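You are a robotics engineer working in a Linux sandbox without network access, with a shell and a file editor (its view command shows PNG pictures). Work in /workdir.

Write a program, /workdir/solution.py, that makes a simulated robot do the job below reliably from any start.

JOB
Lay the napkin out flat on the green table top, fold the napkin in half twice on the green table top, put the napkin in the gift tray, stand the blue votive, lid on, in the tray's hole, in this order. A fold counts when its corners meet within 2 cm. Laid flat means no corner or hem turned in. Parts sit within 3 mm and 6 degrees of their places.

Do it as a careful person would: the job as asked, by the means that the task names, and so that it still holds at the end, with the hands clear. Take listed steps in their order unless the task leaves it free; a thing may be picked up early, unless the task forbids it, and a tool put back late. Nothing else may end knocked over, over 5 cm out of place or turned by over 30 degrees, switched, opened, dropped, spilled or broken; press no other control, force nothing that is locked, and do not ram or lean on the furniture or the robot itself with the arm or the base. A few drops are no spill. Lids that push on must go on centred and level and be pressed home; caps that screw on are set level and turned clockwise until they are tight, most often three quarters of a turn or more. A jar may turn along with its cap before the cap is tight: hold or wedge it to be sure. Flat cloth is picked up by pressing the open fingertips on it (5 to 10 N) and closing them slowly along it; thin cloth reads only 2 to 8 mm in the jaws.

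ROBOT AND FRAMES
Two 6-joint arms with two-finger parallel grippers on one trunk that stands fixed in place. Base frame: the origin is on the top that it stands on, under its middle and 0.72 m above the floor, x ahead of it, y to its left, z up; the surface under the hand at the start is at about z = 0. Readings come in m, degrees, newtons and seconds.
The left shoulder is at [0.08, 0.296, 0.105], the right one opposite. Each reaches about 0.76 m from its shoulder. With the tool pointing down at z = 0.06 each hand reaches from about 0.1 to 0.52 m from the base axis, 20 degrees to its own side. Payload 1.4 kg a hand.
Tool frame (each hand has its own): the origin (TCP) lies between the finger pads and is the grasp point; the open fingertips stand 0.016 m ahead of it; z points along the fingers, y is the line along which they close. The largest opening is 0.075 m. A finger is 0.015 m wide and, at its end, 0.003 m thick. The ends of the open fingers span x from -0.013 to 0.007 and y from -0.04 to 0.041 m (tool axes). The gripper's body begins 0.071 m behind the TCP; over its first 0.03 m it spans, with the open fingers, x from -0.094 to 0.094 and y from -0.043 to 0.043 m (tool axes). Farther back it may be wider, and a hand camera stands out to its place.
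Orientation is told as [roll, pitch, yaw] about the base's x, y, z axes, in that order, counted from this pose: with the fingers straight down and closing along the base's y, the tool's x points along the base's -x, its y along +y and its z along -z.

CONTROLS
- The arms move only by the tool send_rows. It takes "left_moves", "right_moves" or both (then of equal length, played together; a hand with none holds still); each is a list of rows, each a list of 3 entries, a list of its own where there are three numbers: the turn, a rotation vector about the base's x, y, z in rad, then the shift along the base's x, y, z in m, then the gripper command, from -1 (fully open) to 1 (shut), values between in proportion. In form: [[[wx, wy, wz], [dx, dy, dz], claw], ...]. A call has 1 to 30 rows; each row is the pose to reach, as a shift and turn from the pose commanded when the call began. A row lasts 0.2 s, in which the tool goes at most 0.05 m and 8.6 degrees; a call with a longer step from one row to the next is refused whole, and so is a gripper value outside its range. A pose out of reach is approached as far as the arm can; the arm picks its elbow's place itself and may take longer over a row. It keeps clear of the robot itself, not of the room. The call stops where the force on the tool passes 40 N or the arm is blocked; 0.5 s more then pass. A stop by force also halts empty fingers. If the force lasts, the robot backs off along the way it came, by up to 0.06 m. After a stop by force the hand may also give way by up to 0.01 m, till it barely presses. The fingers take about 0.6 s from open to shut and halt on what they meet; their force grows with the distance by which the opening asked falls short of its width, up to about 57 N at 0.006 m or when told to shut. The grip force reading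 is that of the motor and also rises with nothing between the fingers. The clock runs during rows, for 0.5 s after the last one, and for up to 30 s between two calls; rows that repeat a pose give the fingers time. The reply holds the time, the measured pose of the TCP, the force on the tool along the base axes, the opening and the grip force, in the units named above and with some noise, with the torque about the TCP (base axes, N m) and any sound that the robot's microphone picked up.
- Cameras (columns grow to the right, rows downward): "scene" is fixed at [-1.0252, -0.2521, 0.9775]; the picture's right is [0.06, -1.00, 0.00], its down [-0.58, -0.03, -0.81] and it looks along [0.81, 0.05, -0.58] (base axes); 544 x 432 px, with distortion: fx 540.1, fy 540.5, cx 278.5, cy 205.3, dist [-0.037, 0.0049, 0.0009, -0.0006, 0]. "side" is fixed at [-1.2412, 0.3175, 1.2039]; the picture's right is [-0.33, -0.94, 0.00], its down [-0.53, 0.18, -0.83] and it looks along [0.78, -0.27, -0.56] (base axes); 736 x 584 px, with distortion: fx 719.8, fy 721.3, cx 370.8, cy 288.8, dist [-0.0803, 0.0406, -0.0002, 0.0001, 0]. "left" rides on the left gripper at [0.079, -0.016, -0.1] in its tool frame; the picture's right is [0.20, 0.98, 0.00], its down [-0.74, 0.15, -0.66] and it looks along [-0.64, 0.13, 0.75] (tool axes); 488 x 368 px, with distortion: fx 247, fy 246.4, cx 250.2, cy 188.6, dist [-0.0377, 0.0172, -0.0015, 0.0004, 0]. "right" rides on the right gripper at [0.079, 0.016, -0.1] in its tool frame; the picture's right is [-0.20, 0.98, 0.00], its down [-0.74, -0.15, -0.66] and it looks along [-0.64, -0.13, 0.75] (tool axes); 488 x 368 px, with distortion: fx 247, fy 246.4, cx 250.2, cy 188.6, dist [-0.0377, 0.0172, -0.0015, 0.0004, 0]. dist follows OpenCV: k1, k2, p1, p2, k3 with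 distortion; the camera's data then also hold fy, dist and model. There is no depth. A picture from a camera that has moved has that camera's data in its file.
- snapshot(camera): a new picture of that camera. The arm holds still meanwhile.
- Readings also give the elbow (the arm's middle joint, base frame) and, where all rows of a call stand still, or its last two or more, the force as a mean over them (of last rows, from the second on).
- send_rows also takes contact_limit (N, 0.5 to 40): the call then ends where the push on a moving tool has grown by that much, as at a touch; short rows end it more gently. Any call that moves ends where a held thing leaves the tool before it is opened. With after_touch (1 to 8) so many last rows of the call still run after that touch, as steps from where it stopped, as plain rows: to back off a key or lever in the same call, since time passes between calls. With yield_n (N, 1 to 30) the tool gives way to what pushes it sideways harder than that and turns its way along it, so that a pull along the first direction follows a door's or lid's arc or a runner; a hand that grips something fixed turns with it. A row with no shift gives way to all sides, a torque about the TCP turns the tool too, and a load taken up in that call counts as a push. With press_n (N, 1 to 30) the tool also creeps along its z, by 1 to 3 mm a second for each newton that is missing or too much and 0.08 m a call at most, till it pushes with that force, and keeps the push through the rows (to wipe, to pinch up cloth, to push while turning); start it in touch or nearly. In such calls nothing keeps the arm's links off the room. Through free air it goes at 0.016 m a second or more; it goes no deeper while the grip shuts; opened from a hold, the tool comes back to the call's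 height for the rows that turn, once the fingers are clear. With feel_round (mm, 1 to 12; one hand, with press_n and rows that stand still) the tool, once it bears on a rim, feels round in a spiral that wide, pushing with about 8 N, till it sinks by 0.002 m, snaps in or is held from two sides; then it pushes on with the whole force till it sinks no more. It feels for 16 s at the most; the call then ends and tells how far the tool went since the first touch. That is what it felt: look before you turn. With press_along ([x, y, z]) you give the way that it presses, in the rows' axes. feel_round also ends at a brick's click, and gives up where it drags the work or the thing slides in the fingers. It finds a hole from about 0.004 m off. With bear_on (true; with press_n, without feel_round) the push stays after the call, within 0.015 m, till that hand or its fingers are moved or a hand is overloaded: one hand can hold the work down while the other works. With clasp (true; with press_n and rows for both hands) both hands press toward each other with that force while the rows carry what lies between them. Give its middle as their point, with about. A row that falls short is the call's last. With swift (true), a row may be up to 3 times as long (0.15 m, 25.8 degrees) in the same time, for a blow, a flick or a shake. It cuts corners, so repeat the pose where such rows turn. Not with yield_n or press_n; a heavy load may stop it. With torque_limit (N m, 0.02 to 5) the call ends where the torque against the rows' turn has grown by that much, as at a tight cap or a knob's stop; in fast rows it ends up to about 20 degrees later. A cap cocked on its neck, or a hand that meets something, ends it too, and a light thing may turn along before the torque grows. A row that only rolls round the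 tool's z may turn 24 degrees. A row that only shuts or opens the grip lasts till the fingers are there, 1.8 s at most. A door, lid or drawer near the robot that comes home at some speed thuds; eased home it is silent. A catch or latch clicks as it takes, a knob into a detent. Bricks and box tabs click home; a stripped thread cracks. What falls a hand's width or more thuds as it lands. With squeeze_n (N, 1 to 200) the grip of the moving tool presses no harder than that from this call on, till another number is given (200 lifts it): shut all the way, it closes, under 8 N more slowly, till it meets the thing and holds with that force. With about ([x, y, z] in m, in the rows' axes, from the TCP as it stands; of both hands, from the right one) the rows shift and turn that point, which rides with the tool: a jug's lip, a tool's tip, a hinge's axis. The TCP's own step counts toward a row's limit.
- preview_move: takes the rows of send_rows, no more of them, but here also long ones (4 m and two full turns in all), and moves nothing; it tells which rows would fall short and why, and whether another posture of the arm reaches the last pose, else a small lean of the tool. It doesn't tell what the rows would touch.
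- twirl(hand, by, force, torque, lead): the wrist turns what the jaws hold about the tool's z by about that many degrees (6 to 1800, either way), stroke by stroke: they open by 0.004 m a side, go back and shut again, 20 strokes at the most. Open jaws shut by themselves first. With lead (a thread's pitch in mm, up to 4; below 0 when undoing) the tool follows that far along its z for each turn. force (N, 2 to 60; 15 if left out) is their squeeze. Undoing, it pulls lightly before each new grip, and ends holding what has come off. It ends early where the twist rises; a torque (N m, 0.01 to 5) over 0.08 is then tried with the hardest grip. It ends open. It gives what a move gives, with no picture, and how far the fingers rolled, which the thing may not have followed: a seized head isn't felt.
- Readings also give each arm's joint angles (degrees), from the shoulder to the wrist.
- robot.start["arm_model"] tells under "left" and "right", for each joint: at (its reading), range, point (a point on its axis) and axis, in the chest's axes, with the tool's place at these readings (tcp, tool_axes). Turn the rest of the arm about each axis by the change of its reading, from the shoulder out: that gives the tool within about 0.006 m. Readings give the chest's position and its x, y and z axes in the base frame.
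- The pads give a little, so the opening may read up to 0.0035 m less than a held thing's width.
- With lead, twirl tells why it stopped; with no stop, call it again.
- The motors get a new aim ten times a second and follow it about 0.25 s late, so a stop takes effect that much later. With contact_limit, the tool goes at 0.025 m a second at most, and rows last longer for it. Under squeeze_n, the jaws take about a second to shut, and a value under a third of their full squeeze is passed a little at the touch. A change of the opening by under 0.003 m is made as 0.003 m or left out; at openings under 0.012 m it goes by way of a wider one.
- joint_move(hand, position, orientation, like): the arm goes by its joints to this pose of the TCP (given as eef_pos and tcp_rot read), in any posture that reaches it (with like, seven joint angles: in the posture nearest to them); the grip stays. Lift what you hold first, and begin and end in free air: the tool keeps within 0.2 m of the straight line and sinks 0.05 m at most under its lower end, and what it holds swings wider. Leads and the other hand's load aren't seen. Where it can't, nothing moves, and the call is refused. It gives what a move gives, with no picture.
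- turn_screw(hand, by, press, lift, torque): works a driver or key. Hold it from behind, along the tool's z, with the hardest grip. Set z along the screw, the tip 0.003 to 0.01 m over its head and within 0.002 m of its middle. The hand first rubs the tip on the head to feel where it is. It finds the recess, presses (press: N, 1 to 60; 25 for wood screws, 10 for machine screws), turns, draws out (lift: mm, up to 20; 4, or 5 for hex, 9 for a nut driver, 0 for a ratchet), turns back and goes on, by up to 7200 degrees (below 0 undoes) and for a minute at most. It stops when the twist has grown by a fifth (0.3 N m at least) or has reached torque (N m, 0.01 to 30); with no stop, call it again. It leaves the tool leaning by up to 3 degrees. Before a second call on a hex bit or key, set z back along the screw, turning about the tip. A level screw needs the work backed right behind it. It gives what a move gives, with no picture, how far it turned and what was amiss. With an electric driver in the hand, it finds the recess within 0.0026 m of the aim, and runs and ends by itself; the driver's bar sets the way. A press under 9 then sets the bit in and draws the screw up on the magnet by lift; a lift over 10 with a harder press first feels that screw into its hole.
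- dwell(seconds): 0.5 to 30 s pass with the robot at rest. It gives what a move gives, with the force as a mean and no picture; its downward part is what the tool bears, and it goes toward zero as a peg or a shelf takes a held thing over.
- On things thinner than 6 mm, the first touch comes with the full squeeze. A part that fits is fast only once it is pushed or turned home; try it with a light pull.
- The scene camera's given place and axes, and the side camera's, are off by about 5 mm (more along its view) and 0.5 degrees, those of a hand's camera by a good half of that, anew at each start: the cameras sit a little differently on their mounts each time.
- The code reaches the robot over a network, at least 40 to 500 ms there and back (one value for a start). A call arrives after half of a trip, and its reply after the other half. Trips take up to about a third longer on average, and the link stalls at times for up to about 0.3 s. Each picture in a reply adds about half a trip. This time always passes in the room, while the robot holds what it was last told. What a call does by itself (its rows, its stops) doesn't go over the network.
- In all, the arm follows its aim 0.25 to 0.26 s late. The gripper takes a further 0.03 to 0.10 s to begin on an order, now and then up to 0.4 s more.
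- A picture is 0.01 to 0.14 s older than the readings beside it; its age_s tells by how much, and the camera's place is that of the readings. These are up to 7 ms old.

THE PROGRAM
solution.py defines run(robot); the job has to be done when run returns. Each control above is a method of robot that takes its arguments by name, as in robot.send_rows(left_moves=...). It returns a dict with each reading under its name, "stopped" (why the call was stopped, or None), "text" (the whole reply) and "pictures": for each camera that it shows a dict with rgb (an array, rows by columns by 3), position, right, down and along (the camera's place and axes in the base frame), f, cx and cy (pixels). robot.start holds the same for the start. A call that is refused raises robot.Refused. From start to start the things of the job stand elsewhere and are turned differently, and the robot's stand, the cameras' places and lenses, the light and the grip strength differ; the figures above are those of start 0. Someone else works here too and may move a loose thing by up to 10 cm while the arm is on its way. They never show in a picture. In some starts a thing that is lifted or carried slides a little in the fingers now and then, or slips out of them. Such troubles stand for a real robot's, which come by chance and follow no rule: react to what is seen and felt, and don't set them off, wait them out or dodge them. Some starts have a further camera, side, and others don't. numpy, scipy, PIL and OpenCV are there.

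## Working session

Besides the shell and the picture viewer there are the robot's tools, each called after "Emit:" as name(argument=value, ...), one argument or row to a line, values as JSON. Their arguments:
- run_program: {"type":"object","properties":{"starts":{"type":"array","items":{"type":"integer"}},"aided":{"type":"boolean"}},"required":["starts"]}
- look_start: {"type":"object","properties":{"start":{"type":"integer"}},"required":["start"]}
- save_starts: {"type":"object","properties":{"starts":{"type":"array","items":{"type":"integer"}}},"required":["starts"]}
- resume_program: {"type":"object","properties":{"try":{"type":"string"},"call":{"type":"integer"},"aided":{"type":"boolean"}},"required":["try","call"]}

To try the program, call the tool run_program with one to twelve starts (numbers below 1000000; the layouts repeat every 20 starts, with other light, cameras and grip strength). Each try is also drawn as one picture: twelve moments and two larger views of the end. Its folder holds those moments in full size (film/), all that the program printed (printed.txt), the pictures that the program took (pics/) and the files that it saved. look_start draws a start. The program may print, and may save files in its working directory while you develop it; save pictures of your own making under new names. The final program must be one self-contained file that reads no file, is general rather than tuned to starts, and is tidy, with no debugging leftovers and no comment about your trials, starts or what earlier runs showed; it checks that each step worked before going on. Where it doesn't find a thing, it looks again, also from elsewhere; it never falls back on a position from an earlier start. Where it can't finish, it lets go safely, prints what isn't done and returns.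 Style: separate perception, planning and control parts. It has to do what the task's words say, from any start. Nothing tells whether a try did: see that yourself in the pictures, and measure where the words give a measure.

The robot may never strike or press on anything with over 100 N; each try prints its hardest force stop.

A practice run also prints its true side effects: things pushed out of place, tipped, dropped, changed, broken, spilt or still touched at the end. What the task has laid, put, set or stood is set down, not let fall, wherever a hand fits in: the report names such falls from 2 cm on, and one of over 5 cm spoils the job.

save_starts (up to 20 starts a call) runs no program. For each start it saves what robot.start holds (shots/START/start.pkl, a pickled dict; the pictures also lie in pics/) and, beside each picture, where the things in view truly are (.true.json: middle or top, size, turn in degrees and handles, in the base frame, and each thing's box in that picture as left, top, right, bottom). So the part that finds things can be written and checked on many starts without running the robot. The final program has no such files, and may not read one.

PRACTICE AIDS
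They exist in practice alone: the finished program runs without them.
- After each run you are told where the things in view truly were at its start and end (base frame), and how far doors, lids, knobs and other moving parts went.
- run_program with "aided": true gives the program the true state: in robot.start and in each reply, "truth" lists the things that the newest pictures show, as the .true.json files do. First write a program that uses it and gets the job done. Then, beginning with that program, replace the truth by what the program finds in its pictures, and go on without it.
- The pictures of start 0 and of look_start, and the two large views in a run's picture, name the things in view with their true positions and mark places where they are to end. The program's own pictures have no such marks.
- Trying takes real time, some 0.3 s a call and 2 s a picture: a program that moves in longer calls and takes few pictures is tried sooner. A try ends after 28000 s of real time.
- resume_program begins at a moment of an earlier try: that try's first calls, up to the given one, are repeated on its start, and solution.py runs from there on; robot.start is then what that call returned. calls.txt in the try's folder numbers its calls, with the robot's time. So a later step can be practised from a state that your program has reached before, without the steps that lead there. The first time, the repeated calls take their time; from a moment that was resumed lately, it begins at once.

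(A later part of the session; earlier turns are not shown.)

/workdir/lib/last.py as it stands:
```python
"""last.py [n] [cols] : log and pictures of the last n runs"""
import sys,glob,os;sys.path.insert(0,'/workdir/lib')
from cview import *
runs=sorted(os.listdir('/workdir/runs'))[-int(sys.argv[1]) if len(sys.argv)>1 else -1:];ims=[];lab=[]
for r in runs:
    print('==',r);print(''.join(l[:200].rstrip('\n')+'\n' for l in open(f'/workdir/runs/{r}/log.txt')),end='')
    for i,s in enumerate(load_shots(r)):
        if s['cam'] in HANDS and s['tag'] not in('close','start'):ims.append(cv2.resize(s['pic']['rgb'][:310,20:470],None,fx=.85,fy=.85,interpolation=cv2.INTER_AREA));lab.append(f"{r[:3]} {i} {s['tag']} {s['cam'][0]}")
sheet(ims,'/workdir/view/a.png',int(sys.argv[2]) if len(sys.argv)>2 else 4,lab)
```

```bash
cd /workdir && cat solution.py && ls && wc -l src/* lib/*
```

```text
import sys; sys.path.insert(0,'/workdir/lib')
from x import *
def run(robot):
    J=setup(robot,'013_start4');m,e,H=J.motion,J.eyes,J.hands;e.tag='close'
    edge={L:.157,Rr:-.156};depth={L:.022,Rr:.014};op=.04
    def both(f):return {h:f(h,SIGN[h]) for h in HANDS}
    a=both(lambda h,s:np.array([.27,edge[h]-s*depth[h]+s*op/2]));b=both(lambda h,s:a[h]-[0,s*op/2])
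    pinch2(J,a,b,both(lambda h,s:tool_axes(0)),opening=op);tighten(J,HANDS);shot(J,'T1',L,Rr)
    m.go(both(lambda h,s:Move(m.aim(h)[0]+[0,-s*.01,.04])),speed=.1);shot(J,'T1 up',L,Rr)
    m.go(both(lambda h,s:Move(at_height(b[h],.008))),speed=.1)
    press(J,both(lambda h,s:[Move(m.aim(h)[0]+[0,s*.02*k,0],opening=.04*k) for k in(.5,1)]),3)
    m.go(both(lambda h,s:Move(m.aim(h)[0]+UP*.06)));P=shot(J,'T1 free',L,Rr)
    edge={L:max(P[1,1],P[2,1]),Rr:min(P[0,1],P[3,1])};tilt={L:R(40),Rr:R(55)};op=.03
    ax=both(lambda h,s:tool_axes(0,[0,-s*tilt[h]]))
    def low(h,s,y,z,o):return np.array([.265,y,z])-ax[h][:,1]*s*(o/2+.003)
    qs=both(lambda h,s:m.arms[h].follow(low(h,s,edge[h]+s*.012,.05,op),ax[h],m.arms[h].reach(low(h,s,edge[h],.03,op),ax[h][None])[0][0],None)[0]);m.travel(qs,op,floor=.03)
    m.go(both(lambda h,s:Move(low(h,s,edge[h]+s*.012,.002,op),ax[h])),speed=.08)
    for h in HANDS:say(m,h);log(m.tip(h)[1][:,2])
    press(J,both(lambda h,s:[Move(m.aim(h)[0]+[0,-s*.04,0])]),2);shot(J,'slid',L,Rr)
    m.go(both(lambda h,s:Move(m.aim(h)[0]+ax[h][:,1]*s*op/2,opening=0)),least_rows=4,rest=2);tighten(J,HANDS);shot(J,'T2',L,Rr)
    m.go(both(lambda h,s:Move(m.aim(h)[0]+[0,-s*.01,.04])),speed=.1);shot(J,'T2 up',L,Rr)
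    for h in HANDS:say(m,h)
data
lib
pics
runs
shots
solution.py
src
start0
view
     71 src/a_head.py
    245 src/b_kin.py
    175 src/c_motion.py
     82 src/d_camera.py
     46 src/e_viewplan.py
    106 src/f_colour.py
    122 src/g_calib.py
     58 src/h_eyes.py
    176 src/i_cloth.py
    101 src/j_grip.py
     88 src/k_flatplan.py
    144 src/m_hands.py
     51 src/p_job.py
      0 lib/__pycache__
     28 lib/cam.py
     22 lib/cview.py
     38 lib/dev.py
     22 lib/draw.py
     56 lib/exp.py
     40 lib/fake.py
      7 lib/hs.py
      9 lib/last.py
     51 lib/posefit.py
     78 lib/rob.py
     17 lib/show.py
     19 lib/sv.py
     11 lib/tv.py
     84 lib/x.py
   1947 totalwc: lib/__pycache__: Is a directory
```

```bash
cd /workdir && cat lib/x.py lib/exp.py lib/dev.py
```

```text
"""helpers for single experiments"""
from exp import *
def nap(e,cam='scene'):
    e.picture(cam);T=e.nap();P=np.array(T['own_corners']);log('TRUTH',e.tag,e.motion.reply['clock'],T['lies_open'],(1000*P).round().astype(int).tolist());return P
def drag(J,strokes,force=3,yaws=None):
    m,H=J.motion,J.hands
    for h,(a,b) in strokes.items():
        p=at_height(a,.05);arm=m.arms[h];ax=arm.easy_axes(p,arm.facing(p) if yaws is None else yaws[h])
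        q,_=arm.follow(p+UP*.04,ax,arm.reach(p,ax[None])[0][0],m.balls(OTHER[h]));m.travel({h:q},0.0,floor=.06)
    m.go({h:Move(at_height(a,.014)) for h,(a,b) in strokes.items()},speed=.12)
    H.touch_down({h:a for h,(a,b) in strokes.items()})
    H.press({h:[Move(at_height(b,m.aim(h)[0][2]))] for h,(a,b) in strokes.items()},force)
    for h in strokes:say(m,h,'dragged')
    m.go({h:Move(m.aim(h)[0]+UP*.06) for h in strokes},speed=.12)
def view(J,tag,h,c,r):
    J.eyes.tag=tag;J.eyes.look({h:disc_points(c,r)});T=J.eyes.nap();P=np.array(T['own_corners']);log('TRUTH',tag,J.motion.reply['clock'],T['lies_open'],(1000*P).round().astype(int).tolist());return P
def grip_at(J,h,hold,yaw):
    g=Grips(J.motion.arms[h],hold,np.array([yaw]),None);return g.q[0]
def corner_hold(P,i,margin=.01):
    inw=unit(unit(P[(i+1)%4]-P[i])+unit(P[(i-1)%4]-P[i]));return Hold(P[i],bearing(inw),0,margin)
def shot(J,tag,*hs):
    J.eyes.tag=tag
    for h in hs:J.eyes.picture(h)
    T=J.eyes.nap();P=np.array(T['own_corners']);log('TRUTH',tag,J.motion.reply['clock'],T['lies_open'],(1000*P).round().astype(int).tolist());J.eyes.tag='close';return P
def post(J,h,p,ax):
    q,ok=J.motion.arms[h].reach(at_height(p,.004),ax[None]);assert ok[0],(h,p);return q[0]
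def iron(J,h,corner,inw,yaw,depth=.05,force=3):
    m,H=J.motion,J.hands;a=corner+depth*heading(inw);ax=tool_axes(yaw);q=post(J,h,a,ax)
    above,_=m.arms[h].follow(at_height(a,.08),ax,q,m.balls(OTHER[h]));m.travel({h:above},0.0,floor=.07)
    m.go({h:Move(at_height(a,.012),ax)},speed=.12);H.touch_down({h:a});z=m.aim(h)[0][2]
    H.press({h:[Move(at_height(a-s*.0375*heading(inw),z),opening=.075*s) for s in(.33,.66,1)]},force);say(m,h,'ironed')
    m.go({h:Move(m.aim(h)[0]+UP*.08)},speed=.15)
def mid_pinch(J,pts,axs,opening=.036,force=6):
    m,H=J.motion,J.hands
    for h in pts:
        q=post(J,h,pts[h],axs[h]);above,miss=m.arms[h].follow(at_height(pts[h],.08),axs[h],q,m.balls(OTHER[h]));m.travel({h:above},opening,floor=.07)
    m.go({h:Move(at_height(pts[h],.014),axs[h]) for h in pts},speed=.12)
    for h in pts:H.touch_down({h:pts[h]})
    H.press({h:[Move(opening=opening/2),Move(opening=0)] for h in pts},force)
    for h in pts:say(m,h,'pinched')

def both_views(J,tag,c=(.215,0),r=.16):
    J.eyes.tag=tag;J.eyes.look({h:np.array([[c[0]+a*r,c[1]+SIGN[h]*b*r,0] for a,b in[(-1,0),(-1,.5),(-1,1),(-.5,1),(0,1),(.5,1),(1,1),(1,.5),(1,0),(0,.3)]]) for h in HANDS})
    T=J.eyes.nap();P=np.array(T['own_corners']);log('TRUTH',tag,J.motion.reply['clock'],T['lies_open'],(1000*P).round().astype(int).tolist(),(1000*np.linalg.norm(P-np.roll(P,1,0),axis=1)).round());J.eyes.tag='close';return P
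def press(J,moves,force,settle=5):
    m=J.motion;paths,_=m.plan(moves,least_rows=3)
    return m.play({h:[(m.aimed_joints(h),m.opening[h])]*settle+p for h,p in paths.items()},rest=1,press_n=force,press_along=[0,0,-1])
def pinch2(J,starts,ends,axs,opening=.036,force=6):
    m=J.motion;qs={}
    for h in starts:
        qs[h],_=m.arms[h].follow(at_height(starts[h],.07),axs[h],post(J,h,starts[h],axs[h]),None)
    m.travel(qs,opening,floor=.06)
    m.go({h:[Move(tip_over(starts[h],.02,axs[h]),axs[h]),Move(tip_over(starts[h],.006,axs[h]))] for h in starts},speed=.12,least_rows=2)
    for h in starts:say(m,h,'down')
    press(J,{h:[Move(m.aim(h)[0]+at_height(ends[h]-starts[h],0)*s,opening=opening*(1-s)) for s in(.5,1)] for h in starts},force)
    for h in starts:say(m,h,'pinched')
def lean_axes(yaw,apart,toward):
    """lean `apart` about the closing axis, then lean toward"""
    return turn([toward[1],-toward[0],0.])@turn(yaw*UP)@TOOL_DOWN@turn([0,apart,0])
def fold1(J,P,bias=.003):
    m=J.motion
    a,b=(P[1]+P[2])/2,(P[0]+P[3])/2;d=unit(a-b);line=bearing(d);near=heading(line+np.pi/2)
    pts={L:a-.018*d+bias*near,Rr:b+.018*d+bias*near};yaws={L:line-np.pi,Rr:line};AP=-.2
    pinch2(J,pts,pts,{h:lean_axes(yaws[h],AP,(0,0)) for h in HANDS})
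    t={h:m.tip(h)[0] for h in HANDS};c0=(t[L]+t[Rr])[:2]/2;half=np.linalg.norm(t[L]-t[Rr])/2+.003
    def at(c,z,sw=0,lean=0):
        return {h:Move(at_height(c+SIGN[h]*half*heading(line+sw),z),lean_axes(yaws[h]+sw,AP,heading(line+sw-np.pi/2)*lean)) for h in HANDS}
    def thru(*st,**o):return m.go({h:[s[h] for s in st] for h in HANDS},**o)
    sw=R(90)-line;X=lambda x:np.array([x,0.])
    thru(at(c0,.1),at(X(.25),.165,sw,.3),at(X(.335),.16,sw,.6),speed=.15,rest=2);shot(J,'top',L)
    thru(at(X(.30),.125,sw,.6),at(X(.175),.025,sw,.3),at(X(.15),.012,sw,0),speed=.15)
    return half
def fold2(J,c,yaw=0,bias=.007,op=.06):
    m=J.motion;c=np.array(c)+[0,bias]
    pinch2(J,{Rr:c},{Rr:c},{Rr:tool_axes(yaw)},opening=op)
def tighten(J,hs):
    m=J.motion
    for _ in range(3):
        weak=[h for h in hs if m.reading(h,'gripper_force')<35]
        if not weak:break
        m.play({h:[(m.aimed_joints(h),o) for o in(.00375,0,0)] for h in weak})
        for h in weak:say(m,h,'tightened')
def box_of(J,v,c):
    M=ClothMap(c,.25,J.eyes.open_table);M.add(v);b,f=M.rectangle();log('box',(1000*b).round().tolist(),round(f,2),(1000*np.linalg.norm(b-np.roll(b,1,0),axis=1)).round());return b
"""development wrappers: logging of every step"""
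from dev import *
import dev
L,Rr=HANDS
class Spy:
    def __init__(s,rb): s.rb=rb;s.start=rb.start;s.Refused=rb.Refused
    def __getattr__(s,k):
        f=getattr(s.rb,k)
        def g(**o):
            r=f(**o)
            st=r.get('stopped');short=[l for l in r.get('text','').split('\n') if 'short' in l or 'keep' in l or 'sound' in l.lower()]
            if (st and 'contact_limit' not in o) or short: log('   !',k,r.get('clock'),(st or '')[:160],[x[:200] for x in short])
            return r
        return g
def wrapm(obj,name,after,before=None):
    f=getattr(obj,name)
    def g(*a,**k):
        if before:before(*a,**k)
        r=f(*a,**k);after(r,*a,**k);return r
    setattr(obj,name,g)
def setup(robot,resume=None):
    st=robot.start;m=Motion(Spy(robot),MODEL)
    if st['clock']>0:
        K=pickle.load(open(f'/workdir/runs/{resume}/calib.pkl','rb'))
        for h in HANDS:
            o=m.reply[h+'_opening'];m.opening[h]=0 if o<.012 else o
        e=DevEyes.__new__(DevEyes);e.motion=m;e.shots=[];e.tag='';e.truth=st.get('truth');e.tints,room,e.calibration=K
        e.cameras=e.calibration.cameras;e.room=Room(room.table_back,[a.chain.foot for a in m.arms.values()])
        for h,a in e.calibration.arms.items():m.arms[h].offset,m.arms[h].base,m.arms[h].room=a.offset,a.base,e.room
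        e.calibration.arms=m.arms
    else: e=DevEyes(m,st)
    J=Job(m,e);H=J.hands;n=[0];clock=lambda:m.reply['clock']
    def pre(*a,**k): e.tag=f's{n[0]}';n[0]+=1
    def sv(M,*a,**k):
        pickle.dump((e.tints,e.room,e.calibration),open('calib.pkl','wb'));T=e.nap();cs=M.corners();out=[]
        for c in cs:
            t=None
            if T:
                P=np.array(T['own_corners']);G=c.eye+(P-c.eye)*((c.eye[2]-.001)/(c.eye[2]-P[:,2:]));d=np.linalg.norm(G[:,:2]-c.point,axis=1)
                if d.min()<.012:t=int(d.argmin())
            if c.score>.2 or t is not None:out.append(f"{c.score:.2f}{'W' if c.hem else 'O'}{c.hemmed_side}:{t}")
        box,fill=M.rectangle() if M.area>.004 else (np.zeros((4,2)),0)
        log('SURVEY',e.tag,clock(),'views',len(M.views),'area %.2f fill %.2f'%(M.area/.09,fill),np.linalg.norm(box[1:3]-box[:2],axis=1),T and T['lies_open'],*out);e.tag='close'
    wrapm(J,'survey',sv,pre)
    wrapm(H,'look_again',lambda r,h,hold:log('   close',h,r and (1000*(r.point-hold.point)).round(1),r and r.corner and round(r.corner.score,2)))
    wrapm(H,'touch_down',lambda r,P:log('   touch',{h:(1000*m.tip(h)[0][2]).round(1).item() for h in P}))
    def pl(r,h,hold,q):
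        ax=m.arms[h].tip(q)[1];log('  pinch',h,clock(),hold.point,'lean %.0f rel %.0f'%(np.degrees(np.arcsin(ax[2,0])),np.degrees(wrap(yaw_of(ax)+np.pi/2-hold.inward,np.pi))),'tip',m.tip(h)[0],m.reply[h+'_opening'],'OK' if r else 'FAIL')
    wrapm(H,'pinch',pl)
    wrapm(H,'spread',lambda r,s:log(' spread done',r,clock()),lambda s:log('SPREAD promise %.2f width %.3f-%.3f edge %.2f cost %.2f'%(s.promise,s.width,s.widest,s.edge,s.carry.cost)))
    wrapm(H,'streak',lambda r,*a:log(' streak done',r,clock()),lambda h,hold,q:log('STREAK',h,round(hold.corner.score,2)))
    def gl(r,goals,*a,**k):
        if r and 'contact_limit' not in k:log('   go:',r[:60],{h:m.aim(h)[0] for h in goals})
        if k.get('contact_limit')==6:log('   stretch',bool(r),m.tip(L)[0]-m.tip(Rr)[0],m.reply['left_force'],m.reply['right_force'])
    wrapm(m,'go',gl);wrapm(m,'travel',lambda r,h,*a,**k:r and log('   travel:',h,r[:60]))
    return J
import pickle, glob, numpy as np, builtins, time, copy
for f in sorted(glob.glob('/workdir/src/[a-y]_*.py')): exec(compile(open(f).read(),f,'exec'))
np.set_printoptions(precision=3,suppress=True,linewidth=170)
S0=pickle.load(open('/workdir/shots/0/start.pkl','rb'));MODEL=S0['arm_model']
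R=np.radians
def log(*a,**k):
    with open('log.txt','a') as f: builtins.print(*a,file=f,**k)
def slim(r): return {k:v for k,v in r.items() if k not in('pictures','text','arm_model','truth')}
class DevEyes(Eyes):
    """saves every prepared view"""
    def __init__(s,m,start): s.shots=[];s.tag='start';s.truth=start.get('truth');super().__init__(m,start)
    def picture(s,c):
        r=s.motion.robot.snapshot(camera=c);s.truth=r.get('truth');return s._prepare(c,r['pictures'][c])
    def _prepare(s,c,p):
        v=super()._prepare(c,p)
        rec=dict(cam=c,tag=s.tag,pic=p,truth=s.truth,state=slim(s.motion.reply),place=v.place,axes=v.axes,free=np.packbits(v.free),tint=v.colours.tint)
        with open('shots.pkl','ab') as f: pickle.dump(rec,f)
        v.index=len(s.shots);s.shots.append(1);return v
    def nap(s):
        for t in s.truth or []:
            if t['name']=='napkin':return t
def load_shots(run):
    out=[]
    with open(f'/workdir/runs/{run}/shots.pkl','rb') as f:
        while True:
            try: out.append(pickle.load(f))
            except EOFError: break
    return out[0] if isinstance(out[0],list) else out
def view_of(s):
    v=View(s['pic'])
    if 'place' in s:
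        v.place,v.axes=s['place'],s['axes'];v.free=np.unpackbits(s['free'])[:v.free.size].reshape(v.free.shape)>0
    v.colours=Colours(v,s.get('tint'));return v
def truth_of(s,name='napkin'):
    for t in s['truth'] or []:
        if t['name']==name:return t
def say(m,h,tag=''):
    L=m.reply;log(tag,h,L['clock'],'aim',m.aim(h)[0],'tip',m.tip(h)[0],'F',L[h+'_force'],'open',L[h+'_opening'],L[h+'_gripper_force'],(L['stopped'] or '')[:70])
```

Emit:
resume_program(
  try="023_start4",
  call=133,
  aided=true,
)

```text
start 4: the program ran to its end; ended at 354 s after 25 calls; force stops 1, the hardest at 40 N; side effects: none; picture: runs/028_start4/film.png
truly, at the start (base frame, m): napkin middle [0.128, -0.039, 0.018], its own corners [[0.075, 0.053, 0.001], [0.171, 0.023, 0.004], [0.099, -0.104, 0.029], [0.119, 0.004, 0.044]], 22% lying open; green table top top [0.199, -0.32, 0.0], turned 90.0 degrees; gift tray top [0.21, -0.707, 0.005], turned 90.0 degrees; votive candle middle [0.012, -0.444, 0.027], turned 179.0 degrees; votive lid middle [0.015, -0.761, 0.015], turned 158.0 degrees; gift tray middle [0.21, -0.67, 0.014], turned -90.0 degrees; door lever middle [0.472, 0.561, 0.301], turned to -0.0 degrees (shut 0.0, open 40.0)
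truly, at the end (base frame, m): napkin middle [0.252, -0.015, 0.003], its own corners [[0.321, -0.176, 0.004], [0.328, 0.137, 0.001], [0.305, 0.145, 0.002], [0.327, -0.167, 0.005]], 49% lying open; green table top top [0.199, -0.32, 0.0], turned 90.0 degrees; gift tray top [0.21, -0.707, 0.005], turned 90.0 degrees; votive candle middle [0.012, -0.444, 0.027], turned 179.0 degrees; votive lid middle [0.015, -0.761, 0.015], turned 158.0 degrees; gift tray middle [0.21, -0.67, 0.014], turned -90.0 degrees
truly, parts that move: door lever turns from 0 (shut) to 40 (open) degrees: -0 at the start, -0 to -0 on the way, -0 at the end
```

```bash
cd /workdir && python lib/last.py 1 4
```

```text
== 028_start4
down left 317.7 aim [0.27  0.155 0.006] tip [0.271 0.154 0.008] F [-0.3, 0.1, 1.6] open 0.0396 0.0 
down right 317.7 aim [ 0.27  -0.162  0.006] tip [ 0.272 -0.163  0.006] F [-0.2, 1.0, 1.7] open 0.04 0.1 
pinched left 321.2 aim [0.27  0.139 0.003] tip [0.27  0.139 0.003] F [0.0, 2.6, 7.5] open 0.0016 54.2 
pinched right 321.2 aim [ 0.271 -0.148  0.003] tip [ 0.271 -0.148  0.003] F [-1.7, -3.9, 7.2] open 0.0076 8.3 
tightened right 323.9 aim [ 0.271 -0.148  0.003] tip [ 0.271 -0.149  0.004] F [-0.5, -1.9, 0.1] open 0.0012 53.4 
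TRUTH T1 323.9 0.48 [[318, -164, 4], [325, 149, 1], [311, 160, 1], [322, -156, 4]]
TRUTH T1 up 327.1 0.47 [[318, -163, 5], [325, 149, 3], [295, 154, 26], [315, -149, 26]]
TRUTH T1 free 335.1 0.49 [[321, -176, 4], [328, 137, 1], [305, 145, 2], [327, -167, 5]]
 left 342.5 aim [0.265 0.143 0.014] tip [0.264 0.151 0.013] F [-0.9, -0.7, 1.3] open 0.0296 0.0 
[ 0.157 -0.605 -0.781]
 right 342.5 aim [ 0.265 -0.178  0.017] tip [ 0.263 -0.185  0.016] F [0.4, -1.3, -0.8] open 0.03 0.0 
[ 0.172  0.718 -0.674]
   ! send_rows 344.9 stopped in row 7 (right hand): the force on the tool passed its limit at 40 N (the readings are from after the stop); the commanded pose is now the measured one []
TRUTH slid 344.9 0.49 [[321, -176, 4], [328, 137, 1], [305, 145, 2], [327, -167, 5]]
TRUTH T2 348.6 0.49 [[321, -176, 4], [328, 137, 1], [305, 145, 2], [327, -167, 5]]
TRUTH T2 up 351.9 0.49 [[321, -176, 4], [328, 137, 1], [305, 145, 2], [327, -167, 5]]
 left 351.9 aim [0.262 0.15  0.043] tip [0.261 0.149 0.043] F [-1.4, 0.6, -1.8] open 0.0 38.5 
 right 351.9 aim [ 0.265 -0.178  0.042] tip [ 0.264 -0.178  0.042] F [-0.2, -0.2, -1.1] open 0.0 42.2 
```

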